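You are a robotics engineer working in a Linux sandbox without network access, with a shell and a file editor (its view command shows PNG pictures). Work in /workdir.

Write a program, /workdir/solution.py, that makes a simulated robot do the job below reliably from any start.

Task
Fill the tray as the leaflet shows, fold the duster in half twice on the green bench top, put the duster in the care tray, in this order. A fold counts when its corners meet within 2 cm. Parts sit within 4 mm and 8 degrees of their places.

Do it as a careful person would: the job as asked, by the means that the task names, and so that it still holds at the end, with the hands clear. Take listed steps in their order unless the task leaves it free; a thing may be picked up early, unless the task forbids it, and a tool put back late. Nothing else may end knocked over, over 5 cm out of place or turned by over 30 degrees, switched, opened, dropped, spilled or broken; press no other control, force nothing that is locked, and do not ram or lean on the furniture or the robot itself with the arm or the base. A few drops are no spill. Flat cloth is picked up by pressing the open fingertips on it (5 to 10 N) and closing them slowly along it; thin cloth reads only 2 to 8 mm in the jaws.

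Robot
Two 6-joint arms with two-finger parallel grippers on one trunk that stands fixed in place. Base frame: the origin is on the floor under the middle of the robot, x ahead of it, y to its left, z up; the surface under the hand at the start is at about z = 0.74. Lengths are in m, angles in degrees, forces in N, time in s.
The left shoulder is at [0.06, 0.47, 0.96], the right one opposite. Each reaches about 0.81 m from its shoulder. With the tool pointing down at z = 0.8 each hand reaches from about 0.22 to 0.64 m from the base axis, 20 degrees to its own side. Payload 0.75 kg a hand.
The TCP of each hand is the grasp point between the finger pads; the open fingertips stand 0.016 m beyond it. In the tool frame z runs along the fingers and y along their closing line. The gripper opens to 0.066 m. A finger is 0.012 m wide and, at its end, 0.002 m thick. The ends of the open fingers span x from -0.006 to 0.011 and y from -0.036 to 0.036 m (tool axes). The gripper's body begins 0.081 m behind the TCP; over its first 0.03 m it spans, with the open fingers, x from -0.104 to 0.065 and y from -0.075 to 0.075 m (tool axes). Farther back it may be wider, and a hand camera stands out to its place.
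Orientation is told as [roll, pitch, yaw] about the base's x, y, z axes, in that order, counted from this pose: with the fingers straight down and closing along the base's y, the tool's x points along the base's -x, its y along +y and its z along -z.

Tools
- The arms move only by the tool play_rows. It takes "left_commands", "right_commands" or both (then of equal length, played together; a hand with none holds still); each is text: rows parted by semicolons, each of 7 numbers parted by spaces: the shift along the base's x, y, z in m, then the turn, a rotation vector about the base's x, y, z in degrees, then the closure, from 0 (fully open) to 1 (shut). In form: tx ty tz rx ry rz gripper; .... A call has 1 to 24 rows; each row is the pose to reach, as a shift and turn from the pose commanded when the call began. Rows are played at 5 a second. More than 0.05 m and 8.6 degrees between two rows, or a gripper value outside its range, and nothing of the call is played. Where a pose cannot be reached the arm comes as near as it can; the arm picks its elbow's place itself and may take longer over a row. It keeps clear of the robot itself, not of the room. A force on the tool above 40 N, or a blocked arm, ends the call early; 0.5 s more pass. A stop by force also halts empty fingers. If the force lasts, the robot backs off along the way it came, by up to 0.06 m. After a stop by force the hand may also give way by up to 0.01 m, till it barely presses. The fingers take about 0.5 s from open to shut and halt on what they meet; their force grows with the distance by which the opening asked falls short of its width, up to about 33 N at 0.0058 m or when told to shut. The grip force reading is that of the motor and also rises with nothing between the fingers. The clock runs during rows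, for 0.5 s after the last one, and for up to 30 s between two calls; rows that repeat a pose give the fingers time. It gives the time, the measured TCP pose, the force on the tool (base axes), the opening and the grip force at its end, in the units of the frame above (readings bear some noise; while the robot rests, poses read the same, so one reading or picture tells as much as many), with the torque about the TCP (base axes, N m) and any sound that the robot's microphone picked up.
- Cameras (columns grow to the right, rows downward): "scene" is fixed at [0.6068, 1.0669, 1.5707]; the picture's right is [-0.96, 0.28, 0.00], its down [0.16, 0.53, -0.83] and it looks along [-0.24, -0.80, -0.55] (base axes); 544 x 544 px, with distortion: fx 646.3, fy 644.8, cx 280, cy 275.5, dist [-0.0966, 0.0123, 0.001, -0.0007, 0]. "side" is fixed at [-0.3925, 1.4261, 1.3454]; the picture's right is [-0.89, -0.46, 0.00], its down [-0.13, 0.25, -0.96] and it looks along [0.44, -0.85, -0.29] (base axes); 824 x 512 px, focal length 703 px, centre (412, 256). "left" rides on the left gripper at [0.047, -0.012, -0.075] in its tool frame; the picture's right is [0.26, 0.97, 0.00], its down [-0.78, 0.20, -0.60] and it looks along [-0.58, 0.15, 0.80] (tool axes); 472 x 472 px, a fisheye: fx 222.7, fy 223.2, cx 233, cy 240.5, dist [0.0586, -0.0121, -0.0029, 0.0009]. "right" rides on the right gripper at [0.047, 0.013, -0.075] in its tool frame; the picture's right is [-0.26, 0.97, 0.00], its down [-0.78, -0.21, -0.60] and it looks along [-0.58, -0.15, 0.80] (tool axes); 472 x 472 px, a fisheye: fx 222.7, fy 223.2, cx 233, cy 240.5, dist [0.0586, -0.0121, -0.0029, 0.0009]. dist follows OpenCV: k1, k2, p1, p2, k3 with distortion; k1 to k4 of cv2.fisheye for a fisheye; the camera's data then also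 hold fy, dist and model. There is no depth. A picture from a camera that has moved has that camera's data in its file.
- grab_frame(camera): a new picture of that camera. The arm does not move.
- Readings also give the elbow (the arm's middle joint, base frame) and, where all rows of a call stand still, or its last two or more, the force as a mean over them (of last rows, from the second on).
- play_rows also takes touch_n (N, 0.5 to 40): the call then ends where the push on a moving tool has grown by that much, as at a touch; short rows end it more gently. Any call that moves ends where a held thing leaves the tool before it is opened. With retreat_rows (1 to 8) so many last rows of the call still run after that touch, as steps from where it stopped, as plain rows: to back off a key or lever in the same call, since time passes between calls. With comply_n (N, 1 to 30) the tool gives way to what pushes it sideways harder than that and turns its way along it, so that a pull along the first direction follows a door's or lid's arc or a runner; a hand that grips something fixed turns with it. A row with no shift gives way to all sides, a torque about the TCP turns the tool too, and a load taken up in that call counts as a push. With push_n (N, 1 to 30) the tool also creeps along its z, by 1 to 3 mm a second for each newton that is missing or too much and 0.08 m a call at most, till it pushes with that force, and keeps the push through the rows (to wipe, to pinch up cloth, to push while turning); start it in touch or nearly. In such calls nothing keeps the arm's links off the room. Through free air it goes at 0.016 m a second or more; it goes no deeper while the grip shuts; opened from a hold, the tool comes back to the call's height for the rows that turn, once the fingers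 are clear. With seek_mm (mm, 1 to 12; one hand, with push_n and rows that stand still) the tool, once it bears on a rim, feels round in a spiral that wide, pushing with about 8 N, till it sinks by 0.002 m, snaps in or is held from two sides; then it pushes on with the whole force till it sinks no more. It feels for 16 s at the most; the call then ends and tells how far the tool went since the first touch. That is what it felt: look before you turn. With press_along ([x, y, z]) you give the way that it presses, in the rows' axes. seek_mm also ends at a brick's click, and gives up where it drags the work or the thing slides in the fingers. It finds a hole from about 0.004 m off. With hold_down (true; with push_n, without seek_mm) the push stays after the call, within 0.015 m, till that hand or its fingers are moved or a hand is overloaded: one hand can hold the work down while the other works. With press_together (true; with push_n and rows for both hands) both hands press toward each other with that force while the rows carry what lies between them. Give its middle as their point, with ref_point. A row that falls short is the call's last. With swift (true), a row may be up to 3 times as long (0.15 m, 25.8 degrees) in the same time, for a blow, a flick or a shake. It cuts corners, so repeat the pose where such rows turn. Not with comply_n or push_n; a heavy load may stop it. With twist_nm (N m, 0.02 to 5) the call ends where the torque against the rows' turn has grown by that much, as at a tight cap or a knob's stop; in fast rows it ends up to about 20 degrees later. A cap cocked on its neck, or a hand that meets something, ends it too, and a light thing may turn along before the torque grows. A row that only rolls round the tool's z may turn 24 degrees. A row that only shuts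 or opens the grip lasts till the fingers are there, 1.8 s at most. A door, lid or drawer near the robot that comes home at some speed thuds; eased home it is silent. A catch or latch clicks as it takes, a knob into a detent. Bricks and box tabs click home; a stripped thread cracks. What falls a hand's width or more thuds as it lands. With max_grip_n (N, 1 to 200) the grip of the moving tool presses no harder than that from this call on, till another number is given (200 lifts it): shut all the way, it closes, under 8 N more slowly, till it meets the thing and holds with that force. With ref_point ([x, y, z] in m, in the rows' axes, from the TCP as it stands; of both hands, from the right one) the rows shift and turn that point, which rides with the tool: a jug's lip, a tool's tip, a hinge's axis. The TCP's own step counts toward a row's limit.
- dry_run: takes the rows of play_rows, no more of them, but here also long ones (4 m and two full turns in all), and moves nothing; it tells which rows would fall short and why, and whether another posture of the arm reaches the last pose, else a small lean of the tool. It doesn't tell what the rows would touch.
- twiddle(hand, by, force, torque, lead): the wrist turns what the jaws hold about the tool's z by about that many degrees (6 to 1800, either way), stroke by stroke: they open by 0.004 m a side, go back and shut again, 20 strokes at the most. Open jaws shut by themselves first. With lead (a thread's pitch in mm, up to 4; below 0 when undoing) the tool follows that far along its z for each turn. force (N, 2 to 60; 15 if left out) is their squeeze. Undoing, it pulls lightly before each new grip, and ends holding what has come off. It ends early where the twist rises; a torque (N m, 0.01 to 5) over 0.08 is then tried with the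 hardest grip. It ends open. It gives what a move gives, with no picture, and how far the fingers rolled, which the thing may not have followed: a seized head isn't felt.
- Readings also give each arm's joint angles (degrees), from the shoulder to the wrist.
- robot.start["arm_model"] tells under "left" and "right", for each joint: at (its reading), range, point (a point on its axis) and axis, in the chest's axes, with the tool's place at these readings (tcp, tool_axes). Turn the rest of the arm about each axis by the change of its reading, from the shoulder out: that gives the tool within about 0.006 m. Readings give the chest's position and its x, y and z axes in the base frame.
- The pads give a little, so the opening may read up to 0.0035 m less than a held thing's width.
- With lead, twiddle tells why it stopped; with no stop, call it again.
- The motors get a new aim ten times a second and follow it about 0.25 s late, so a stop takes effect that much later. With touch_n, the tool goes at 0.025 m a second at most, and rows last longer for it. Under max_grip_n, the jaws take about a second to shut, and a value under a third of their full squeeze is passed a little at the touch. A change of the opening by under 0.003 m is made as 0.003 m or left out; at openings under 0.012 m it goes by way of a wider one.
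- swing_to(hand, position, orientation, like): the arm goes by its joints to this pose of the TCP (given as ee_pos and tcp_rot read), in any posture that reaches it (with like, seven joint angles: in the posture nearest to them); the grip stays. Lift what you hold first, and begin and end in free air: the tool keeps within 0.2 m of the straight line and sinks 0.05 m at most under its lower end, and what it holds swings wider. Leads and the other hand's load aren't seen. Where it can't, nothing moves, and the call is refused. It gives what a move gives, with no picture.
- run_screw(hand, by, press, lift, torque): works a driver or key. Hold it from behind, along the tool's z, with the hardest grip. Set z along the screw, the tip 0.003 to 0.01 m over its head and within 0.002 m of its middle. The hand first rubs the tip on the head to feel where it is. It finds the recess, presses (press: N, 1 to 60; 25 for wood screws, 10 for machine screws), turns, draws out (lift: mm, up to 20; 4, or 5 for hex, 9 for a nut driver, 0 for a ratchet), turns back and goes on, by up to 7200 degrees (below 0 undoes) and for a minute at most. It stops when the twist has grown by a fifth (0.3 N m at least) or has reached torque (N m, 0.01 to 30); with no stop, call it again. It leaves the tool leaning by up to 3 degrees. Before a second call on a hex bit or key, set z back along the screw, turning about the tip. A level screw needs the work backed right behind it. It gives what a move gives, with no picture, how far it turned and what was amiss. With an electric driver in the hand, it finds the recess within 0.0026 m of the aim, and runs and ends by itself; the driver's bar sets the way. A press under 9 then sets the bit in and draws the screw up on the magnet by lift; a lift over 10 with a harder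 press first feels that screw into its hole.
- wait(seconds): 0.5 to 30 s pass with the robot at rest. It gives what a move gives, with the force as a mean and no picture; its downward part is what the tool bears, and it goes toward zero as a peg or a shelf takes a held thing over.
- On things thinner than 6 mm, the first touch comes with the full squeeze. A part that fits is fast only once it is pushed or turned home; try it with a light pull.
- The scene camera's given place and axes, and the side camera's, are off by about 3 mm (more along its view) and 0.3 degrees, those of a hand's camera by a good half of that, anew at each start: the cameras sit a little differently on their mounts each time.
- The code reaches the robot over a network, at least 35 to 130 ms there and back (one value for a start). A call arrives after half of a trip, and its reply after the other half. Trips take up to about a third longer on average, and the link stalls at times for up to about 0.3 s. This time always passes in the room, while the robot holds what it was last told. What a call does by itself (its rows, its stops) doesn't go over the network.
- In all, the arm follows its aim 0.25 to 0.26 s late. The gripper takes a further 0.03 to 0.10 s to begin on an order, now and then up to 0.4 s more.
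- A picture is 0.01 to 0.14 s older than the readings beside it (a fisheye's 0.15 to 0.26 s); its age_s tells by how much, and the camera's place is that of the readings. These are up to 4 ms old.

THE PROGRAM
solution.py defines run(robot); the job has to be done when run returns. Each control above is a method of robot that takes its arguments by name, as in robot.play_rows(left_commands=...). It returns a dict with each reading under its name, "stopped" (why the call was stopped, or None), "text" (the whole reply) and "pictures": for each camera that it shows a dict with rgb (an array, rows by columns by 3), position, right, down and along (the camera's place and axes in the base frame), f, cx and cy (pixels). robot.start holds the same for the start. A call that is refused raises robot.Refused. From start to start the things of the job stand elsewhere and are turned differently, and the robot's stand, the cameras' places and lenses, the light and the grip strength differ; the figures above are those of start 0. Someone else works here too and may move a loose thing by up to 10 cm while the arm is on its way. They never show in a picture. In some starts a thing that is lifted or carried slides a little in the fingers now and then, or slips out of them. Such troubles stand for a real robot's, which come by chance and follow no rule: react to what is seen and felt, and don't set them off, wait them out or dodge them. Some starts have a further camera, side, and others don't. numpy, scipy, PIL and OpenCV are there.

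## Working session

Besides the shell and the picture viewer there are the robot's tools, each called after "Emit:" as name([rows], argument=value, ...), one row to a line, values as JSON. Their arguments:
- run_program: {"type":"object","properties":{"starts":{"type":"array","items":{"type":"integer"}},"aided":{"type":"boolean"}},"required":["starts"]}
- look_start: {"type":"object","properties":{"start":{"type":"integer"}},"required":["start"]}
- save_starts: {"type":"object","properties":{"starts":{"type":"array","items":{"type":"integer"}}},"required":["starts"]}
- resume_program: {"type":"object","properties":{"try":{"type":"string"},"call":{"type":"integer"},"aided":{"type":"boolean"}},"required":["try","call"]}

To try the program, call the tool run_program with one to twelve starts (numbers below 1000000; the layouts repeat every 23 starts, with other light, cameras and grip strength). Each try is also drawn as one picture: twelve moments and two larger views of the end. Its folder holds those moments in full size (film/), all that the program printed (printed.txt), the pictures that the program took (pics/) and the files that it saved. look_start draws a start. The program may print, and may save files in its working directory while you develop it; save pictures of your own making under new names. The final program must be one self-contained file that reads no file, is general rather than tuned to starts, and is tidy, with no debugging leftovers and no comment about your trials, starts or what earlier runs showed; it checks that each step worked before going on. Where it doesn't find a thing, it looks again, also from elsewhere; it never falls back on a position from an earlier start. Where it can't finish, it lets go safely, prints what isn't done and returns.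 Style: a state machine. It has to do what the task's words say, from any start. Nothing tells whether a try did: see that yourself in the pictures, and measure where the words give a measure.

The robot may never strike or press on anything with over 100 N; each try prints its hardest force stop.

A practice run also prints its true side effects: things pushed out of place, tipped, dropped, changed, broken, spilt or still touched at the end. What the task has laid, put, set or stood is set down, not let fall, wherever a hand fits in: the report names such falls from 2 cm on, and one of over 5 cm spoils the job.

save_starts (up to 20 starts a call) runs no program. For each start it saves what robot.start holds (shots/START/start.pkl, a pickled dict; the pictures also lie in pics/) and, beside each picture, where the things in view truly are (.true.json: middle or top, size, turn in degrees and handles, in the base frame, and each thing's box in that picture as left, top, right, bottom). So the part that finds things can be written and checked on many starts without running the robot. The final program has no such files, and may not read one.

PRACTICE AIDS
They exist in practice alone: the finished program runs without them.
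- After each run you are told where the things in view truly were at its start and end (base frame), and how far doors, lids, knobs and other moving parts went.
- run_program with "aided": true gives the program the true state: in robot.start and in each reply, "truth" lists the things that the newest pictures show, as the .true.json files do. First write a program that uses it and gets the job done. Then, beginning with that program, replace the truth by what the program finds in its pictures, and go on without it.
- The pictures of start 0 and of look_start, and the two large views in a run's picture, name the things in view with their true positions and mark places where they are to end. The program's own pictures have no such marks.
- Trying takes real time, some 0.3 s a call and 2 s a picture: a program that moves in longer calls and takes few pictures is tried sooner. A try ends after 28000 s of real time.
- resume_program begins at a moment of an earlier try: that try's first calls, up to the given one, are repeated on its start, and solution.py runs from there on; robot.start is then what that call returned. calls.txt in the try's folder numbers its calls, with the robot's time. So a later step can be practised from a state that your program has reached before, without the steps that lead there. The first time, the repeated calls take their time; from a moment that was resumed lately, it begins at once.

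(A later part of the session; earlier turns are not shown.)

Emit:
run_program(starts=[100,101,102,103,104,105,106,107,108,109,110,111], aided=true)

```text
start 100: the program ran to its end; ended at 2507 s after 1751 calls; force stops 0; side effects: none; picture: runs/094_start100/film.png
truly, at the start (base frame, m): wax tin middle [0.311, 0.105, 0.755], turned 176.0 degrees; oil bottle middle [0.317, 0.309, 0.782], turned 171.0 degrees; cork sanding block middle [0.535, 0.404, 0.757], turned 59.0 degrees; filler stick middle [0.416, 0.418, 0.766], turned -156.0 degrees; filler stick middle [0.309, 0.226, 0.766], turned 70.0 degrees; duster middle [0.547, 0.244, 0.758], its own corners [[0.522, 0.369, 0.744], [0.528, 0.26, 0.741], [0.632, 0.158, 0.741], [0.54, 0.262, 0.786]], 20% lying open; green bench top top [0.608, -0.05, 0.74], turned -90.0 degrees; care tray top [0.391, -0.375, 0.744], turned -90.0 degrees
truly, at the end (base frame, m): wax tin middle [0.538, -0.301, 0.759], turned 57.0 degrees; oil bottle middle [0.538, -0.362, 0.786], turned 90.0 degrees; cork sanding block middle [0.537, -0.417, 0.761], turned 33.0 degrees; filler stick middle [0.416, 0.418, 0.766], turned -156.0 degrees; filler stick middle [0.468, -0.454, 0.77], turned 10.0 degrees; duster middle [0.547, 0.244, 0.758], its own corners [[0.522, 0.369, 0.744], [0.528, 0.26, 0.741], [0.632, 0.158, 0.741], [0.54, 0.262, 0.786]], 20% lying open; green bench top top [0.608, -0.05, 0.74], turned -90.0 degrees; care tray top [0.392, -0.375, 0.744], turned -90.0 degrees; care tray middle [0.429, -0.375, 0.755], turned -90.0 degrees
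insert: stopped in row 19 (right hand): the held thing left the tool; the commanded pose is now the measured
Not done: the filler stick is not in its pocket; the filler stick is not in its pocket; the duster is not folded twice; the duster is not in the tray.

start 101: the program ran to its end; ended at 2551 s after 1456 calls; force stops 0; side effects: none; picture: runs/094_start101/film.png
truly, at the start (base frame, m): wax tin middle [0.381, 0.256, 0.755], turned 148.0 degrees; oil bottle middle [0.391, 0.086, 0.782], turned 21.0 degrees; cork sanding block middle [0.298, 0.06, 0.757], turned 57.0 degrees; filler stick middle [0.42, -0.165, 0.766], turned -80.0 degrees; filler stick middle [0.332, 0.17, 0.766], turned 156.0 degrees; duster middle [0.497, -0.047, 0.757], its own corners [[0.455, 0.065, 0.741], [0.479, -0.041, 0.741], [0.611, -0.126, 0.741], [0.416, -0.08, 0.741]], 27% lying open; green bench top top [0.608, -0.25, 0.74], turned -90.0 degrees; care tray top [0.391, -0.575, 0.744], turned -90.0 degrees
truly, at the end (base frame, m): wax tin middle [0.538, -0.501, 0.759], turned 17.0 degrees; oil bottle middle [0.538, -0.562, 0.786], turned -43.0 degrees; cork sanding block middle [0.536, -0.618, 0.761], turned 49.0 degrees; filler stick middle [0.557, -0.666, 0.77], turned -120.0 degrees; filler stick middle [0.519, -0.666, 0.77], turned 78.0 degrees; duster middle [0.392, 0.028, 0.743], its own corners [[0.252, 0.158, 0.741], [0.49, 0.113, 0.749], [0.538, -0.107, 0.741], [0.261, -0.117, 0.741]], 90% lying open; green bench top top [0.608, -0.25, 0.74], turned -90.0 degrees; care tray top [0.391, -0.575, 0.744], turned -90.0 degrees; care tray middle [0.428, -0.575, 0.755], turned -90.0 degrees; leaflet middle [0.725, -0.483, 0.873],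 turned -99.0 degrees
hang: left hand out of reach, approached as far as the arm can: row 5 (row 5: the arm would meet the robot
Not done: the duster is not folded twice; the duster is not in the tray.

start 102: the program ran to its end; ended at 2527 s after 1401 calls; force stops 0; side effects: none; picture: runs/094_start102/film.png
truly, at the start (base frame, m): wax tin middle [0.371, 0.091, 0.755], turned -61.0 degrees; oil bottle middle [0.335, 0.246, 0.782], turned -76.0 degrees; cork sanding block middle [0.303, -0.045, 0.757], turned 8.0 degrees; filler stick middle [0.286, 0.073, 0.766], turned -95.0 degrees; filler stick middle [0.372, -0.122, 0.766], turned 60.0 degrees; duster middle [0.511, 0.062, 0.759], its own corners [[0.485, 0.176, 0.741], [0.495, 0.079, 0.741], [0.598, -0.04, 0.741], [0.467, 0.081, 0.766]], 19% lying open; green bench top top [0.608, -0.25, 0.74], turned -90.0 degrees; care tray top [0.391, -0.575, 0.744], turned -90.0 degrees
truly, at the end (base frame, m): wax tin middle [0.537, -0.501, 0.759], turned 165.0 degrees; oil bottle middle [0.538, -0.562, 0.786], turned -148.0 degrees; cork sanding block middle [0.537, -0.618, 0.761], turned 11.0 degrees; filler stick middle [0.518, -0.665, 0.77], turned -168.0 degrees; filler stick middle [0.555, -0.665, 0.77], turned 12.0 degrees; duster middle [0.407, 0.008, 0.742], its own corners [[0.256, 0.063, 0.741], [0.263, 0.056, 0.755], [0.546, 0.085, 0.746], [0.548, 0.088, 0.741]], 50% lying open; green bench top top [0.608, -0.25, 0.74], turned -90.0 degrees; care tray top [0.391, -0.575, 0.744], turned -90.0 degrees; care tray middle [0.428, -0.575, 0.755], turned -90.0 degrees
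peel: the fingers missed the duster
Not done: the duster is not folded twice; the duster is not in the tray.

start 103: the program ran to its end; ended at 2516 s after 1294 calls; force stops 0; side effects: none; picture: runs/094_start103/film.png
truly, at the start (base frame, m): wax tin middle [0.286, 0.379, 0.755], turned 20.0 degrees; oil bottle middle [0.381, 0.167, 0.782], turned -2.0 degrees; cork sanding block middle [0.287, 0.26, 0.757], turned 61.0 degrees; filler stick middle [0.498, 0.384, 0.766], turned 94.0 degrees; filler stick middle [0.243, 0.165, 0.766], turned -51.0 degrees; duster middle [0.533, 0.21, 0.759], its own corners [[0.492, 0.324, 0.741], [0.494, 0.215, 0.746], [0.65, 0.129, 0.741], [0.474, 0.22, 0.76]], 20% lying open; green bench top top [0.608, -0.05, 0.74], turned -90.0 degrees; care tray top [0.391, -0.375, 0.744], turned -90.0 degrees; care tray middle [0.428, -0.375, 0.755], turned -90.0 degrees
truly, at the end (base frame, m): wax tin middle [0.539, -0.305, 0.759], turned -127.0 degrees; oil bottle middle [0.539, -0.366, 0.786], turned -84.0 degrees; cork sanding block middle [0.537, -0.422, 0.761], turned 11.0 degrees; filler stick middle [0.52, -0.47, 0.77], turned -16.0 degrees; filler stick middle [0.557, -0.471, 0.77], turned -91.0 degrees; duster middle [0.375, 0.003, 0.745], its own corners [[0.227, 0.134, 0.755], [0.448, 0.045, 0.754], [0.533, -0.105, 0.75], [0.255, -0.144, 0.741]], 72% lying open; green bench top top [0.608, -0.05, 0.74], turned -90.0 degrees; care tray top [0.392, -0.38, 0.744], turned -90.0 degrees; care tray middle [0.429, -0.38, 0.755], turned -90.0 degrees
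search: the cork block was not found
search: the cork block was not found
search: the cork block was not found
search: the cork block was not found
search: the cork block was not found
hang: the fingers missed the duster
hang: the fingers missed the duster
Not done: the duster is not folded twice; the duster is not in the tray.

start 104: the program ran to its end; ended at 2543 s after 1456 calls; force stops 0; side effects: none; picture: runs/094_start104/film.png
truly, at the start (base frame, m): wax tin middle [0.403, 0.401, 0.755], turned 11.0 degrees; oil bottle middle [0.42, 0.073, 0.782], turned 129.0 degrees; cork sanding block middle [0.39, 0.154, 0.757], turned -96.0 degrees; filler stick middle [0.329, -0.009, 0.766], turned -48.0 degrees; filler stick middle [0.29, 0.257, 0.766], turned -122.0 degrees; duster middle [0.545, 0.223, 0.759], its own corners [[0.529, 0.342, 0.741], [0.517, 0.245, 0.741], [0.643, 0.135, 0.741], [0.479, 0.232, 0.769]], 22% lying open; green bench top top [0.608, -0.05, 0.74], turned -90.0 degrees; care tray top [0.391, -0.375, 0.744], turned -90.0 degrees; care tray middle [0.428, -0.375, 0.755], turned -90.0 degrees; leaflet middle [0.751, -0.102, 0.873], turned -93.0 degrees
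truly, at the end (base frame, m): wax tin middle [0.54, -0.302, 0.759], turned -97.0 degrees; oil bottle middle [0.54, -0.363, 0.786], turned 48.0 degrees; cork sanding block middle [0.539, -0.419, 0.761], turned -88.0 degrees; filler stick middle [0.558, -0.468, 0.77], turned -107.0 degrees; filler stick middle [0.521, -0.468, 0.77], turned 154.0 degrees; duster middle [0.357, -0.008, 0.742], its own corners [[0.283, -0.154, 0.743], [0.282, -0.152, 0.743], [0.297, 0.141, 0.741], [0.295, 0.135, 0.754]], 51% lying open; green bench top top [0.608, -0.05, 0.74], turned -90.0 degrees; care tray top [0.394, -0.377, 0.744], turned -90.0 degrees; care tray middle [0.431, -0.377, 0.755], turned -90.0 degrees
drag: the fingers missed the duster
hang: the fingers missed the duster
hang: left hand out of reach, approached as far as the arm can: row 5 (row 5: the arm would meet the robot
hang: left hand out of reach, approached as far as the arm can: row 5 (row 5: the arm would meet the robot
hang: the fingers missed the duster
drag: the fingers missed the duster
unpack: the fingers missed the duster
Not done: the duster is not folded twice; the duster is not in the tray.

start 105: the program ran to its end; ended at 2543 s after 1443 calls; force stops 0; side effects: none; picture: runs/094_start105/film.png
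truly, at the start (base frame, m): wax tin middle [0.318, 0.249, 0.755], turned -8.0 degrees; oil bottle middle [0.447, 0.267, 0.782], turned -110.0 degrees; cork sanding block middle [0.393, 0.355, 0.757], turned -79.0 degrees; filler stick middle [0.312, 0.167, 0.766], turned -40.0 degrees; filler stick middle [0.337, 0.315, 0.766], turned 32.0 degrees; duster middle [0.56, 0.233, 0.756], its own corners [[0.552, 0.359, 0.742], [0.55, 0.266, 0.741], [0.66, 0.135, 0.741], [0.498, 0.244, 0.741]], 27% lying open; green bench top top [0.608, -0.05, 0.74], turned -90.0 degrees; care tray top [0.391, -0.375, 0.744], turned -90.0 degrees; care tray middle [0.428, -0.375, 0.755], turned -90.0 degrees
truly, at the end (base frame, m): wax tin middle [0.536, -0.302, 0.759], turned -74.0 degrees; oil bottle middle [0.536, -0.361, 0.786], turned 166.0 degrees; cork sanding block middle [0.535, -0.418, 0.761], turned 176.0 degrees; filler stick middle [0.554, -0.466, 0.77], turned -115.0 degrees; filler stick middle [0.516, -0.465, 0.77], turned -64.0 degrees; duster middle [0.38, 0.002, 0.742], its own corners [[0.516, -0.148, 0.749], [0.229, -0.139, 0.742], [0.245, 0.155, 0.741], [0.524, 0.14, 0.741]], 95% lying open; green bench top top [0.608, -0.05, 0.74], turned -90.0 degrees; care tray top [0.389, -0.375, 0.744], turned -90.0 degrees; care tray middle [0.426, -0.375, 0.755], turned -90.0 degrees
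insert: the filler stick did not go into its pocket
insert: the filler stick did not go into its pocket
peel: the fingers missed the duster
hang: right hand out of reach, approached as far as the arm can: row 9 (row 9: the arm would meet the robo
Not done: the duster is not folded twice; the duster is not in the tray.

start 106: the program ran to its end; ended at 2550 s after 1421 calls; force stops 0; side effects: none; picture: runs/094_start106/film.png
truly, at the start (base frame, m): wax tin middle [0.331, 0.309, 0.755], turned -148.0 degrees; oil bottle middle [0.457, 0.38, 0.782], turned 13.0 degrees; cork sanding block middle [0.278, 0.077, 0.757], turned -145.0 degrees; filler stick middle [0.317, 0.182, 0.766], turned -156.0 degrees; filler stick middle [0.424, 0.266, 0.766], turned 46.0 degrees; duster middle [0.537, 0.177, 0.759], its own corners [[0.496, 0.287, 0.741], [0.536, 0.191, 0.741], [0.633, 0.1, 0.741], [0.482, 0.167, 0.767]], 20% lying open; green bench top top [0.608, -0.05, 0.74], turned -90.0 degrees; care tray top [0.391, -0.375, 0.744], turned -90.0 degrees
truly, at the end (base frame, m): wax tin middle [0.537, -0.3, 0.759], turned 82.0 degrees; oil bottle middle [0.538, -0.361, 0.786], turned -92.0 degrees; cork sanding block middle [0.537, -0.417, 0.761], turned -165.0 degrees; filler stick middle [0.554, -0.465, 0.77], turned 126.0 degrees; filler stick middle [0.517, -0.464, 0.77], turned -52.0 degrees; duster middle [0.519, -0.009, 0.743], its own corners [[0.493, -0.158, 0.741], [0.435, 0.115, 0.756], [0.392, 0.064, 0.752], [0.524, -0.169, 0.745]], 50% lying open; green bench top top [0.608, -0.05, 0.74], turned -90.0 degrees; care tray top [0.391, -0.374, 0.744], turned -90.0 degrees; care tray middle [0.428, -0.374, 0.755],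 turned -90.0 degrees
insert: the filler stick did not go into its pocket
insert: the filler stick did not go into its pocket
hang: left hand out of reach, approached as far as the arm can: row 9 (row 9: the arm would meet the robot
hang: the fingers missed the duster
Not done: the duster is not folded twice; the duster is not in the tray.

start 107: the program ran to its end; ended at 2559 s after 1427 calls; force stops 0; side effects: care cloth on the floor; picture: runs/094_start107/film.png
truly, at the start (base frame, m): wax tin middle [0.382, 0.268, 0.755], turned 147.0 degrees; oil bottle middle [0.506, 0.447, 0.782], turned -72.0 degrees; cork sanding block middle [0.289, 0.251, 0.757], turned -41.0 degrees; filler stick middle [0.4, -0.027, 0.766], turned -76.0 degrees; filler stick middle [0.305, 0.392, 0.766], turned -127.0 degrees; duster middle [0.489, 0.192, 0.756], its own corners [[0.481, 0.314, 0.741], [0.519, 0.204, 0.741], [0.578, 0.071, 0.741], [0.415, 0.213, 0.741]], 29% lying open; green bench top top [0.608, -0.05, 0.74], turned -90.0 degrees; care tray top [0.391, -0.375, 0.744], turned -90.0 degrees
truly, at the end (base frame, m): wax tin middle [0.542, -0.304, 0.759], turned 29.0 degrees; oil bottle middle [0.543, -0.364, 0.786], turned 167.0 degrees; cork sanding block middle [0.542, -0.419, 0.761], turned -79.0 degrees; filler stick middle [0.563, -0.468, 0.77], turned -127.0 degrees; filler stick middle [0.525, -0.468, 0.77], turned 126.0 degrees; duster middle [0.224, -0.07, 0.038], its own corners [[0.141, -0.052, 0.11], [0.277, 0.084, 0.001], [0.315, -0.051, 0.007], [0.204, -0.236, 0.001]], 39% lying open; green bench top top [0.608, -0.05, 0.74], turned -90.0 degrees; care tray top [0.396, -0.379, 0.744], turned -90.0 degrees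; care tray middle [0.433, -0.379, 0.755], turned -90.0 degrees
hang: the duster slipped out of the fingers
hang: left hand out of reach, approached as far as the arm can: row 5 (row 5: the arm would meet the robot
hang: the fingers missed the duster
drag: the fingers missed the duster
Not done: the duster is not folded twice; the duster is not in the tray.

start 108: the program ran to its end; ended at 2545 s after 1409 calls; force stops 0; side effects: none; picture: runs/094_start108/film.png
truly, at the start (base frame, m): wax tin middle [0.475, 0.374, 0.755], turned 98.0 degrees; oil bottle middle [0.3, 0.422, 0.782], turned 46.0 degrees; cork sanding block middle [0.464, 0.051, 0.757], turned 84.0 degrees; filler stick middle [0.329, 0.297, 0.766], turned -160.0 degrees; filler stick middle [0.374, 0.333, 0.766], turned -61.0 degrees; duster middle [0.634, 0.284, 0.757], its own corners [[0.609, 0.411, 0.741], [0.626, 0.295, 0.741], [0.717, 0.174, 0.741], [0.575, 0.279, 0.741]], 22% lying open; green bench top top [0.658, 0.0, 0.74], turned -90.0 degrees; care tray top [0.441, -0.325, 0.744], turned -90.0 degrees; care tray middle [0.478, -0.325, 0.755], turned -90.0 degrees
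truly, at the end (base frame, m): wax tin middle [0.584, -0.251, 0.759], turned -48.0 degrees; oil bottle middle [0.585, -0.311, 0.786], turned -66.0 degrees; cork sanding block middle [0.584, -0.368, 0.761], turned 70.0 degrees; filler stick middle [0.602, -0.416, 0.77], turned 82.0 degrees; filler stick middle [0.564, -0.415, 0.77], turned -155.0 degrees; duster middle [0.533, 0.005, 0.745], its own corners [[0.608, 0.137, 0.747], [0.422, 0.012, 0.741], [0.545, -0.162, 0.748], [0.457, -0.001, 0.745]], 48% lying open; green bench top top [0.658, 0.0, 0.74], turned -90.0 degrees; care tray top [0.438, -0.323, 0.744], turned -91.0 degrees; care tray middle [0.475, -0.324, 0.755], turned -91.0 degrees
insert: the filler stick did not go into its pocket
insert: the filler stick did not go into its pocket
insert: the filler stick did not go into its pocket
unpack: the fingers missed the duster
peel: the fingers missed the duster
Not done: the duster is not folded twice; the duster is not in the tray.

start 109: the program ran to its end; ended at 2552 s after 882 calls; force stops 0; side effects: none; picture: runs/094_start109/film.png
truly, at the start (base frame, m): wax tin middle [0.3, 0.263, 0.755], turned 52.0 degrees; oil bottle middle [0.4, 0.188, 0.782], turned 27.0 degrees; cork sanding block middle [0.419, 0.267, 0.757], turned 144.0 degrees; filler stick middle [0.294, 0.341, 0.766], turned 10.0 degrees; filler stick middle [0.335, 0.133, 0.766], turned 85.0 degrees; duster middle [0.565, 0.243, 0.756], its own corners [[0.507, 0.359, 0.745], [0.53, 0.246, 0.743], [0.667, 0.183, 0.741], [0.595, 0.274, 0.741]], 26% lying open; green bench top top [0.608, -0.05, 0.74], turned -90.0 degrees; care tray top [0.391, -0.375, 0.744], turned -90.0 degrees; care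 tray middle [0.428, -0.375, 0.755], turned -90.0 degrees
truly, at the end (base frame, m): wax tin middle [0.536, -0.29, 0.759], turned -34.0 degrees; oil bottle middle [0.532, -0.309, 0.792], turned -3.0 degrees; cork sanding block middle [0.536, -0.408, 0.761], turned 105.0 degrees; filler stick middle [0.518, -0.457, 0.77], turned -89.0 degrees; filler stick middle [0.556, -0.457, 0.77], turned 11.0 degrees; duster middle [0.565, 0.243, 0.756], its own corners [[0.507, 0.359, 0.745], [0.53, 0.246, 0.743], [0.667, 0.183, 0.741], [0.595, 0.274, 0.741]], 26% lying open; green bench top top [0.608, -0.05, 0.74], turned -90.0 degrees; care tray top [0.39, -0.367, 0.744], turned -90.0 degrees; care tray middle [0.427, -0.367, 0.755], turned -90.0 degrees
insert: the wax tin did not go into its pocket
insert: stopped in row 10 (right hand): the held thing left the tool; the commanded pose is now the measured
inspect: the oil bottle no longer stands in its pocket
search: the oil bottle was not found
search: the oil bottle was not found
search: the oil bottle was not found
Not done: the oil bottle is not in its pocket; the duster is not folded twice; the duster is not in the tray.

start 110: the program ran to its end; ended at 2513 s after 1461 calls; force stops 0; side effects: none; picture: runs/094_start110/film.png
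truly, at the start (base frame, m): wax tin middle [0.368, 0.408, 0.755], turned -96.0 degrees; oil bottle middle [0.346, 0.13, 0.782], turned -23.0 degrees; cork sanding block middle [0.338, 0.247, 0.757], turned 40.0 degrees; filler stick middle [0.299, 0.314, 0.766], turned 37.0 degrees; filler stick middle [0.279, 0.468, 0.766], turned 74.0 degrees; duster middle [0.536, 0.296, 0.758], its own corners [[0.494, 0.418, 0.744], [0.522, 0.317, 0.741], [0.634, 0.192, 0.741], [0.489, 0.293, 0.784]], 20% lying open; green bench top top [0.608, 0.05, 0.74], turned -90.0 degrees; care tray top [0.391, -0.275, 0.744], turned -90.0 degrees; care tray middle [0.428, -0.275, 0.755], turned -90.0 degrees
truly, at the end (base frame, m): wax tin middle [0.535, -0.203, 0.759], turned 105.0 degrees; oil bottle middle [0.535, -0.264, 0.786], turned -99.0 degrees; cork sanding block middle [0.535, -0.32, 0.761], turned 17.0 degrees; filler stick middle [0.554, -0.368, 0.77], turned -38.0 degrees; filler stick middle [0.516, -0.368, 0.77], turned -48.0 degrees; duster middle [0.384, 0.076, 0.752], its own corners [[0.284, 0.028, 0.743], [0.402, 0.012, 0.749], [0.343, -0.014, 0.751], [0.364, 0.236, 0.766]], 37% lying open; green bench top top [0.608, 0.05, 0.74], turned -90.0 degrees; care tray top [0.388, -0.279, 0.744], turned -90.0 degrees; care tray middle [0.425, -0.278, 0.755], turned -90.0 degrees
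hang: left hand out of reach, approached as far as the arm can: row 1 (row 1: the arm can't take that pose
Not done: the duster is not folded twice; the duster is not in the tray.

start 111: the program ran to its end; ended at 1433 s after 817 calls; force stops 0; side effects: none; picture: runs/094_start111/film.png
truly, at the start (base frame, m): wax tin middle [0.377, 0.281, 0.755], turned 140.0 degrees; oil bottle middle [0.313, 0.176, 0.782], turned -106.0 degrees; cork sanding block middle [0.297, 0.377, 0.757], turned -158.0 degrees; filler stick middle [0.29, 0.126, 0.766], turned 88.0 degrees; filler stick middle [0.381, 0.103, 0.766], turned -50.0 degrees; duster middle [0.551, 0.261, 0.76], its own corners [[0.532, 0.376, 0.741], [0.542, 0.276, 0.74], [0.655, 0.18, 0.741], [0.523, 0.307, 0.782]], 19% lying open; green bench top top [0.608, -0.05, 0.74], turned -90.0 degrees; care tray top [0.391, -0.375, 0.744], turned -90.0 degrees
truly, at the end (base frame, m): wax tin middle [0.535, -0.302, 0.759], turned 1.0 degrees; oil bottle middle [0.538, -0.361, 0.786], turned -153.0 degrees; cork sanding block middle [0.536, -0.417, 0.761], turned 145.0 degrees; filler stick middle [0.518, -0.465, 0.77], turned 15.0 degrees; filler stick middle [0.555, -0.465, 0.77], turned -123.0 degrees; duster middle [0.392, -0.392, 0.748], its own corners [[0.325, -0.325, 0.75], [0.323, -0.322, 0.745], [0.319, -0.327, 0.745], [0.332, -0.342, 0.751]], 24% lying open; green bench top top [0.608, -0.05, 0.74], turned -90.0 degrees; care tray top [0.391, -0.376, 0.744], turned -90.0 degrees; care tray middle [0.428, -0.376, 0.755], turned -90.0 degrees
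drag: the fingers missed the duster
hang: the fingers missed the duster
Done.
```

```bash
cd /workdir; cat dev/sm.py | head -30; python dev/sm.py 094 2>&1 | cut -c1-900; grep -h FINISHED runs/094_*/log.txt; python dev/f2.py 094 | cut -c1-200
```

```text
"""sm.py run: one compact line a start"""
import sys,glob,re
for d in sorted(glob.glob('/workdir/runs/%s_*'%sys.argv[1]),key=lambda d:int(d.split('start')[1])):
    out=[]; prev=None; cloth=False
    for l in open(d+'/log.txt'):
        w=l.split()
        if len(w)<3: continue
        if w[2]=='SPREAD' and not cloth: cloth=True; out=['t'+w[1]]
        if w[2]=='look': out.append('[%s %s s%s f%s%s]'%(w[0],w[4][1:] if w[4][0]=='0' else w[4],w[6],w[8],(' '+l.split('GAPS')[1].strip()) if prev in('REVIEW',) else ''))
        elif w[2]=='SETBACK': out.append('!'+' '.join(w[3:9]))
        elif w[2]=='CRASH': out.append('CRASH')
        elif w[2]=='gape': out.append('g'+w[3])
        elif w[2]=='pinch' and prev in('FOLD','PEEL'): out.append('w'+'/'.join(w[i+1] for i in range(len(w)) if w[i] in('left','right')))
        elif w[2]=='choose_pair': out.append(w[5][0]+('' if w[4]=='320' else '='))
        elif w[2]=='confirm': out.append(' '.join(w[3:]))
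        elif w[2]=='END': out.append('END t'+w[1])
        elif w[2].isupper() and len(w)==3:
            prev=w[2]
            if w[2] not in('SPREAD','REVIEW','SURVEY','HANG'): out.append(w[2]+('@'+w[1] if w[2] in('FOLD','PEEL') else ''))
    if cloth: print(d.split('_')[1],' '.join(out))
start101 t383 [252 .27 s29 f197] f [276 .46 s13 f229] b !left hand out of reach, approached RECOVER [306 .41 s24 f243] f [339 .33 s23 f165] b [377 .51 s24 f254] f= [401 1.01 s7 f8] SMOOTH [410 1.02 s6 f7] SMOOTH [419 1.04 s5 f9] SMOOTH [429 1.04 s5 f9] FOLD@712 w2.2/1.5 [458 .50 s10 f20 10:11 32:15] PEEL@754 w1.8 [478 .50 s27 f138] DRAG [500 .49 s24 f189] DRAG [522 .54 s30 f135] DRAG [541 .35 s31 f172] f [572 .87 s23 f42] b= [601 1.03 s9 f15] SMOOTH [612 1.02 s5 f11] SMOOTH [623 1.04 s5 f12] SMOOTH [634 1.04 s5 f12] FOLD@1067 w2.2/2.0 [662 .52 s5 f14 10:4 32:8] SLIDE [678 .52 s6 f15 10:3 32:9] FOLD@1160 w2.6/2.4 [704 .28 s14 f24 10:20 20:24 21:6 30:24 31:8 32:5] g26.5 PEEL@1208 w1.8 [731 .45 s29 f128] DRAG [756 .52 s38 f81] f [787 .69 s29 f101] b= [815 .80 s20 f50] f= [844 .43 s28 f222] b [879 .87 s20 f30] f= [904 .81 s17 f46] b= [933 .84 s16 f30] DRAG [953 .41 s19 f175] f [985 .50 s16 f
start102 t352 [234 .20 s18 f186] f [260 .43 s19 f262] b= [295 .84 s25 f41] f= [322 .84 s8 f79] b= [349 1.02 s4 f14] SMOOTH [358 1.04 s4 f11] SMOOTH [368 1.05 s4 f12] FOLD@604 w2.5/2.1 [396 .51 s6 f12 21:2 30:5] SLIDE [413 .51 s7 f14 21:2 30:5] FOLD@682 w3.0/2.8 [437 .27 s11 f22 10:5 20:21 21:16 30:5 31:4 32:19] g33.3 PEEL@724 w2.3 [464 .29 s15 f157] f [493 .26 s13 f184] DRAG [509 .42 s26 f133] b [540 .47 s26 f163] f [572 .73 s25 f94] b= [600 .92 s10 f31] b= [631 .93 s11 f37] b= [659 1.00 s10 f13] SMOOTH [669 1.01 s10 f8] SMOOTH [678 1.02 s9 f10] FOLD@1148 w2.5/2.3 [704 .51 s8 f14 10:15 32:5] SLIDE [722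 .50 s7 f18 10:16 32:5] FOLD@1248 w3.0/3.2 [749 .26 s10 f19 10:4 20:35 21:36 30:25 31:25 32:15] g47.8 PEEL@1299 !the fingers missed the duster RECOVER [765 .26 s15 f144] DRAG [782 .34 s29 f141] f [810 .44 s1000 f292] b [838 .57 s23 f110] f [869 .78 s20 f75] b= [899 .97 s8 f17] SMOOTH [909 1
start103 t986 [477 .21 s16 f220] DRAG [503 .37 s25 f225] f [536 .86 s19 f106] b= [567 .88 s10 f61] f= [591 1.00 s11 f13] FOLD@1200 w2.0/2.4 [617 .50 s4 f13 10:4 32:16] SLIDE [632 .50 s7 f11 10:4 32:16] FOLD@1270 w3.2/2.7 [660 .26 s7 f26 10:18 20:22 21:7 30:30 31:13 32:9] g28.3 PEEL@1341 w1.9 [681 .51 s44 f188] DRAG [698 .33 s23 f160] DRAG [715 .31 s17 f151] DRAG [733 .29 s26 f219] f [760 .46 s20 f186] b [788 .83 s11 f37] f= [815 .82 s20 f53] b= [845 1.02 s8 f12] SMOOTH [855 1.03 s8 f8] FOLD@1702 w2.0/2.4 [883 .52 s9 f11 21:7 30:11] SLIDE [899 .52 s7 f14 21:5 30:12] FOLD@1779 w3.1/2.7 [928 .27 s5 f10 10:15 20:9 21:9 30:9 31:9 32:10] g12.5 STOW CONFIRM g15.1 UNPACK GAPS 10:22 20:14 21:15 30:14 31:10 32:6 UNPACK [974 .32 s26 f188] f [1006 .46 s15 f209] b [1039 .85 s17 f56] f= [1068 .80 s10 f46] b= [1098 .89 s19 f39] f= [1126 1.02 s4 f13] FOLD@2202 w2.4/2.0 [1152 .52 s4 f9 10:12 32:22] SLIDE
start104 t376 [257 .21 s21 f203] DRAG !the fingers missed the duster RECOVER [282 .33 s21 f162] f !the fingers missed the duster RECOVER [309 .35 s29 f166] DRAG [335 .43 s23 f208] f [367 .83 s7 f103] b= [396 1.04 s4 f16] SMOOTH [406 1.05 s3 f11] FOLD@638 w2.4/2.1 [436 .51 s5 f15 21:1 30:6] PEEL@688 w2.1 [455 .53 s26 f114] b !left hand out of reach, approached RECOVER [486 .64 s25 f108] f= [512 .53 s17 f167] b= !left hand out of reach, approached RECOVER [542 .72 s21 f86] f= [571 .76 s14 f104] b= [599 .91 s6 f32] f= [627 .96 s13 f25] SMOOTH [638 .94 s15 f24] DRAG [654 .25 s14 f171] DRAG [677 .39 s20 f161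] b [708 .50 s18 f111] f [741 .46 s20 f168] f [774 .82 s31 f102] b= [807 .92 s33 f21] f= !the fingers missed the duster RECOVER [826 .92 s27 f18] b= [858 .95 s31 f14] DRAG !the fingers missed the duster RECOVER [880 .97 s32 f9] DRAG [898 .34 s11 f150] f [929 .48 s34 f140] DRAG [955 .31 s22
start105 t420 [290 .27 s21 f198] DRAG [317 .46 s31 f159] f [342 .49 s15 f218] b [375 .91 s33 f15] f= [400 1.02 s5 f13] SMOOTH [411 1.04 s5 f13] FOLD@649 w7.1/2.2 [444 .53 s7 f19 21:17 30:27] PEEL@730 !the fingers missed the duster RECOVER [462 .53 s12 f144] b= [488 .52 s7 f143] f= [512 .59 s13 f135] b= [540 .99 s6 f7] SMOOTH [549 1.05 s5 f11] SMOOTH [560 1.05 s5 f11] FOLD@935 w2.5/2.2 [586 .48 s2 f13 21:2 30:6] SLIDE [606 .49 s3 f13 21:2 30:7] FOLD@1010 w2.8/3.4 [632 .26 s9 f20 10:8 20:17 21:20 30:8 31:3 32:18] g28.5 PEEL@1068 w1.9 [656 .44 s22 f149] f [685 .58 s17 f129] f [714 .58 s24 f174] b [741 .97 s19 f9] SMOOTH [752 .97 s21 f9] f= [778 1.00 s11 f12] SMOOTH [789 1.00 s9 f6] SMOOTH [799 1.01 s6 f12] FOLD@1363 w2.2/2.2 [830 .49 s9 f12 10:2 32:19] SLIDE [847 .49 s7 f11 10:2 32:19] FOLD@1441 w3.1/2.8 [873 .25 s7 f16 10:5 20:15 21:13 30:19 31:22 32:24] g12.0 STOW CONFIRM g12.8 UNPACK GAP
start106 t471 [309 .19 s19 f204] DRAG [334 .43 s22 f264] b [361 .96 s21 f11] f= [390 .98 s7 f28] b= [419 1.03 s4 f13] SMOOTH [429 1.05 s3 f12] FOLD@698 w2.3/1.9 [454 .53 s3 f12 10:4 32:2] SLIDE [470 .52 s4 f14 10:5 32:2] FOLD@798 w3.0/2.7 [496 .26 s6 f9 10:4 20:2 21:4 30:6 31:4 32:4] g11.6 STOW CONFIRM g17.3 UNPACK GAPS 10:2 20:3 21:3 30:7 31:6 32:4 UNPACK [544 .39 s21 f197] f [575 .54 s19 f172] b [607 1.00 s8 f7] SMOOTH [617 1.02 s6 f10] SMOOTH [628 1.02 s6 f9] FOLD@1093 w2.3/1.9 [655 .48 s4 f10 10:8 32:12] SLIDE [671 .48 s7 f10 10:8 32:12] FOLD@1179 w2.7/3.0 [696 .27 s16 f18 10:11 20:13 21:24 30:28 31:22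 32:36] g51.0 PEEL@1227 w1.5 [725 .43 s1000 f601] b= [757 .51 s32 f200] f !left hand out of reach, approached RECOVER [768 .51 s36 f154] b= !the fingers missed the duster RECOVER [790 .52 s20 f205] f [819 .81 s7 f110] b= [848 .96 s9 f23] SMOOTH [859 .98 s6 f7] SMOOTH [869 1.00 s5 f9] FO
start107 t365 [243 .29 s1000 f274] DRAG [269 .31 s22 f206] f [297 .43 s19 f216] f [323 .45 s31 f197] b [359 .66 s30 f99] f= [387 .81 s16 f74] b= [418 .98 s8 f12] SMOOTH [429 1.00 s6 f7] FOLD@713 w2.2/2.2 [457 .47 s5 f11 21:4 30:6] SLIDE [475 .48 s6 f13 21:4 30:6] FOLD@787 w2.9/3.2 [498 .26 s16 f25 10:20 20:34 21:14 30:6 31:15 32:29] g47.4 PEEL@829 w1.4 [515 .44 s32 f150] b [543 .77 s14 f103] f= [573 .74 s11 f88] b= [600 .74 s15 f54] f= [625 .76 s11 f66] b= [652 .82 s12 f40] f= !the duster slipped out of the RECOVER [679 .57 s32 f160] DRAG [699 .32 s21 f170] f [731 .55 s34 f185] b= [760 .79 s18 f51] b= [794 .55 s21 f168] DRAG [810 .26 s25 f203] DRAG [831 .26 s19 f171] f [859 .40 s1000 f214] b !left hand out of reach, approached RECOVER [894 .48 s35 f223] DRAG [918 .35 s22 f203] f !the fingers missed the duster RECOVER [939 .35 s24 f218] DRAG !the fingers missed the duster RECOVER [955 .37
start108 t478 [317 .23 s25 f262] DRAG [337 .34 s20 f181] f [366 .51 s29 f175] b [401 .67 s18 f71] f= [434 .92 s14 f43] b= [466 .94 s12 f32] f= [499 .98 s28 f15] b= [530 .94 s26 f33] DRAG [549 .32 s17 f130] f [578 .42 s15 f162] b [613 .99 s6 f7] SMOOTH [622 1.03 s5 f6] FOLD@1048 w2.5/2.2 [648 .50 s6 f11 21:11 30:4] SLIDE [668 .51 s6 f14 21:11 30:3] FOLD@1128 w3.4/3.1 [693 .27 s9 f16 10:8 20:24 21:20 30:4 31:5 32:21] g30.3 PEEL@1175 w1.5 [709 .36 s34 f225] f [735 .48 s11 f221] b [768 .83 s25 f58] f= [798 1.02 s6 f14] SMOOTH [808 1.03 s5 f13] FOLD@1390 w2.5/2.5 [836 .48 s4 f10 10:15 32:6] SLIDE [852 .48 s3 f10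 10:15 32:7] FOLD@1464 w3.4/4.3 [888 .23 s11 f24 10:7 20:9 21:12 30:8 31:10 32:12] g7.8 STOW CONFIRM g23.5 UNPACK GAPS 10:10 20:7 21:16 30:14 31:19 32:14 UNPACK !the fingers missed the duster RECOVER CONFIRM UNPACK GAPS 10:9 20:6 21:15 30:13 31:19 32:14 UNPACK [957 .29 s29 f174] f [988
start110 t388 [269 .21 s18 f207] DRAG [289 .24 s19 f199] f [315 .52 s18 f167] b [347 .88 s19 f41] f= [372 .82 s13 f71] b= [400 1.02 s6 f15] SMOOTH [409 1.04 s4 f12] FOLD@644 w2.1/2.0 [432 .53 s3 f12 10:4 32:5] SLIDE [450 .53 s5 f14 10:4 32:5] FOLD@711 w3.4/2.2 [475 .28 s12 f25 10:6 20:33 21:28 30:15 31:11 32:22] g36.5 PEEL@762 w1.9 [500 .39 s9 f143] f [531 .35 s14 f170] DRAG [557 .27 s20 f186] f [588 .39 s16 f145] b [620 .48 s12 f175] f= [654 .95 s18 f21] b= [687 .99 s9 f11] SMOOTH [697 1.00 s7 f8] FOLD@1149 w2.2/2.5 [728 .50 s9 f13 21:22 30:5] SLIDE [746 .49 s16 f14 21:22 30:5] FOLD@1260 w3.4/2.6 [770 .27 s10 f20 10:16 20:18 21:27 30:7 31:16 32:12] g31.4 PEEL@1304 w1.6 [791 .47 s28 f118] b [821 .64 s36 f92] f= [847 .89 s18 f30] b= [875 .95 s19 f24] f= [901 .91 s6 f62] b= [934 1.00 s24 f15] f= [961 .86 s8 f91] DRAG [978 .40 s27 f212] DRAG [998 .35 s16 f174] f !left hand out of reach, app
start111 t423 [276 .20 s18 f204] DRAG !the fingers missed the duster RECOVER [302 .23 s15 f201] DRAG [327 .33 s15 f146] f [358 .50 s16 f180] b= !the fingers missed the duster RECOVER [376 .52 s21 f255] b= [401 .92 s17 f19] f= [431 .89 s6 f57] b= [465 1.03 s6 f11] FOLD@780 w1.9/2.1 [493 .52 s6 f20 21:8 30:12] PEEL@841 w1.8 [514 .50 s31 f106] DRAG [532 .31 s22 f217] DRAG [552 .27 s23 f184] DRAG [578 .37 s18 f149] f [610 .56 s23 f186] b [640 .88 s13 f47] f= [669 .95 s8 f27] SMOOTH [680 .94 s10 f27] b= [707 1.01 s11 f14] SMOOTH [718 1.05 s10 f13] FOLD@1254 w2.0/2.1 [745 .53 s4 f14 21:2 30:15] SLIDE [759 .54 s6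 f14 21:2 30:14] FOLD@1324 w3.2/2.5 [782 .27 s4 f10 10:15 20:16 21:3 30:15 31:16 32:16] g13.0 STOW CONFIRM g13.6 INSPECT GAPS 10:6 20:8 21:6 30:18 31:23 32:21 INSPECT END t1433
816 1430 FINISHED 10:6 20:8 21:6 30:18 31:23 32:21
94_101 678 pre 10:3 32:9 [2.6 2.4] P 2.6 2.4 10:6 32:8 | H 10:28 20:23 21:32 30:29 31:31 32:13 | END 10:20 20:24 21:6 30:24 31:8 32:5
94_102 413 pre 21:2 30:5 [3.0 2.8] P 3.0 2.8 21:8 30:6 | H 10:30 20:32 21:21 30:8 31:26 32:28 | END 10:5 20:21 21:16 30:5 31:4 32:19
94_102 722 pre 10:16 32:5 [3.0 3.9] P 3.0 3.2 10:10 32:15 | H 10:8 20:39 21:37 30:37 31:32 32:16 | END 10:4 20:35 21:36 30:25 31:25 32:15
94_102 994 pre 10:3 32:9 [4.1 2.8] [5.1 4.8] [5.1 5.1] [4.1 4.6] P 4.1 4.6 10:2 32:17 | H 10:19 20:60 21:43 30:52 31:34 32:17 | END 10:9 20:45 21:37 30:25 31:18 32:22
94_102 1176 pre 21:2 30:8 [4.4 3.9] [3.9 4.4] [3.0 2.8] P 3.0 2.8 21:1 30:18 | H 10:19 20:18 21:5 30:29 31:24 32:23 | END 10:6 20:5 21:4 30:29 31:23 32:24
94_103 632 pre 10:4 32:16 [3.6 4.4] [3.2 7.5] [3.2 2.7] P 3.2 2.7 10:12 32:17 | H 10:18 20:34 21:27 30:27 31:11 32:25 | END 10:18 20:22 21:7 30:30 31:13 32:9
94_103 899 pre 21:5 30:12 [3.1 2.7] P 3.1 2.7 21:2 30:11 | H 10:43 20:20 21:25 30:16 31:28 32:11 | END 10:15 20:9 21:9 30:9 31:9 32:10
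94_103 1168 pre 10:12 32:22 [2.7 3.6] P 2.7 3.1 10:11 32:23 | H 10:44 20:25 21:41 30:43 31:44 32:28 | END 10:35 20:8 21:39 30:17 31:32 32:22
94_104 1149 pre 10:10 32:15 [10.5 3.6] [10.8 3.3] [3.3 3.3] P 3.3 3.3 10:9 32:15 | H 10:4 20:7 21:8 30:14 31:15 32:16 | END 10:6 20:9 21:10 30:11 31:10 32:7
94_105 606 pre 21:2 30:7 [3.1 4.3] [2.8 3.4] P 2.8 3.4 21:13 30:9 | H 10:22 20:18 21:25 30:14 31:11 32:17 | END 10:8 20:17 21:20 30:8 31:3 32:18
94_105 847 pre 10:2 32:19 [3.1 2.8] P 3.1 2.8 10:2 32:22 | H 10:10 20:23 21:14 30:22 31:23 32:25 | END 10:5 20:15 21:13 30:19 31:22 32:24
94_105 1139 pre 10:8 32:6 [2.8 2.8] P 2.8 2.8 10:16 32:6 | H 10:23 20:30 21:24 30:27 31:19 32:12 | END 10:25 20:27 21:13 30:23 31:9 32:10
94_106 470 pre 10:5 32:2 [3.0 2.7] P 3.0 2.7 10:3 32:2 | H 10:5 20:12 21:12 30:18 31:17 32:7 | END 10:4 20:2 21:4 30:6 31:4 32:4
94_106 671 pre 10:8 32:12 [2.7 3.0] P 2.7 3.0 10:8 32:19 | H 10:28 20:8 21:33 30:27 31:27 32:27 | END 10:11 20:13 21:24 30:28 31:22 32:36
94_106 914 pre 21:5 30:10 [3.0 1.9] P 3.0 1.9 21:4 30:11 | H 10:24 20:24 21:13 30:43 31:29 32:41 | END 10:21 20:18 21:4 30:34 31:14 32:16
94_106 1088 pre 21:2 30:4 [3.4 2.3] P 3.4 2.3 21:1 30:5 | H 10:26 20:28 21:26 30:5 31:29 32:26 | END 10:13 20:7 21:20 30:4 31:16 32:5
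94_106 1305 pre 21:3 30:8 [3.8 3.4] P 3.8 3.4 21:6 30:10 | H 10:27 20:42 21:19 30:33 31:8 32:12 | END 10:15 20:34 21:20 30:21 31:7 32:13
94_107 475 pre 21:4 30:6 [3.1 3.4] P 2.9 3.2 21:7 30:7 | H 10:50 20:53 21:14 30:23 31:27 32:31 | END 10:20 20:34 21:14 30:6 31:15 32:29
94_107 1345 pre 21:23 30:15 [2.9 3.4] P 2.9 3.4 21:24 30:13 | H 10:57 20:49 21:22 30:33 31:39 32:44 | END 10:26 20:13 21:30 30:31 31:26 32:43
94_108 668 pre 21:11 30:3 [3.4 3.1] P 3.4 3.1 21:15 30:3 | H 10:33 20:28 21:29 30:5 31:29 32:24 | END 10:8 20:24 21:20 30:4 31:5 32:21
94_108 852 pre 10:15 32:7 [3.4 4.0] [4.3 4.3] [3.7 4.3] [3.4 4.3] P 3.4 4.3 10:15 32:6 | H 10:18 20:19 21:33 30:7 31:16 32:21 | END 10:7 20:9 21:12 30:8 31:10 32:12
94_108 1222 pre 10:21 32:16 [3.4 4.0] [7.7 4.3] [8.4 4.3] [6.8 4.7] P 6.5 4.7 10:21 32:23 | H 10:20 20:31 21:37 30:13 31:23 32:36 | END 10:4 20:25 21:25 30:15 31:14 32:34
94_110 450 pre 10:4 32:5 [3.4 3.4] P 3.4 2.2 10:2 32:9 | H 10:10 20:34 21:31 30:29 31:21 32:27 | END 10:6 20:33 21:28 30:15 31:11 32:22
94_110 746 pre 21:22 30:5 [3.5 2.6] P 3.4 2.6 21:19 30:5 | H 10:20 20:20 21:23 30:7 31:17 32:14 | END 10:16 20:18 21:27 30:7 31:16 32:12
94_110 1405 pre 10:6 32:5 [3.7 2.4] P 3.6 2.4 10:16 32:5 | H 10:25 20:26 21:35 30:46 31:49 32:25 | END 10:21 20:16 21:11 30:23 31:10 32:14
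94_111 759 pre 21:2 30:14 [3.4 2.5] P 3.2 2.5 21:2 30:13 | H 10:24 20:24 21:4 30:14 31:30 32:31 | END 10:15 20:16 21:3 30:15 31:16 32:16
```

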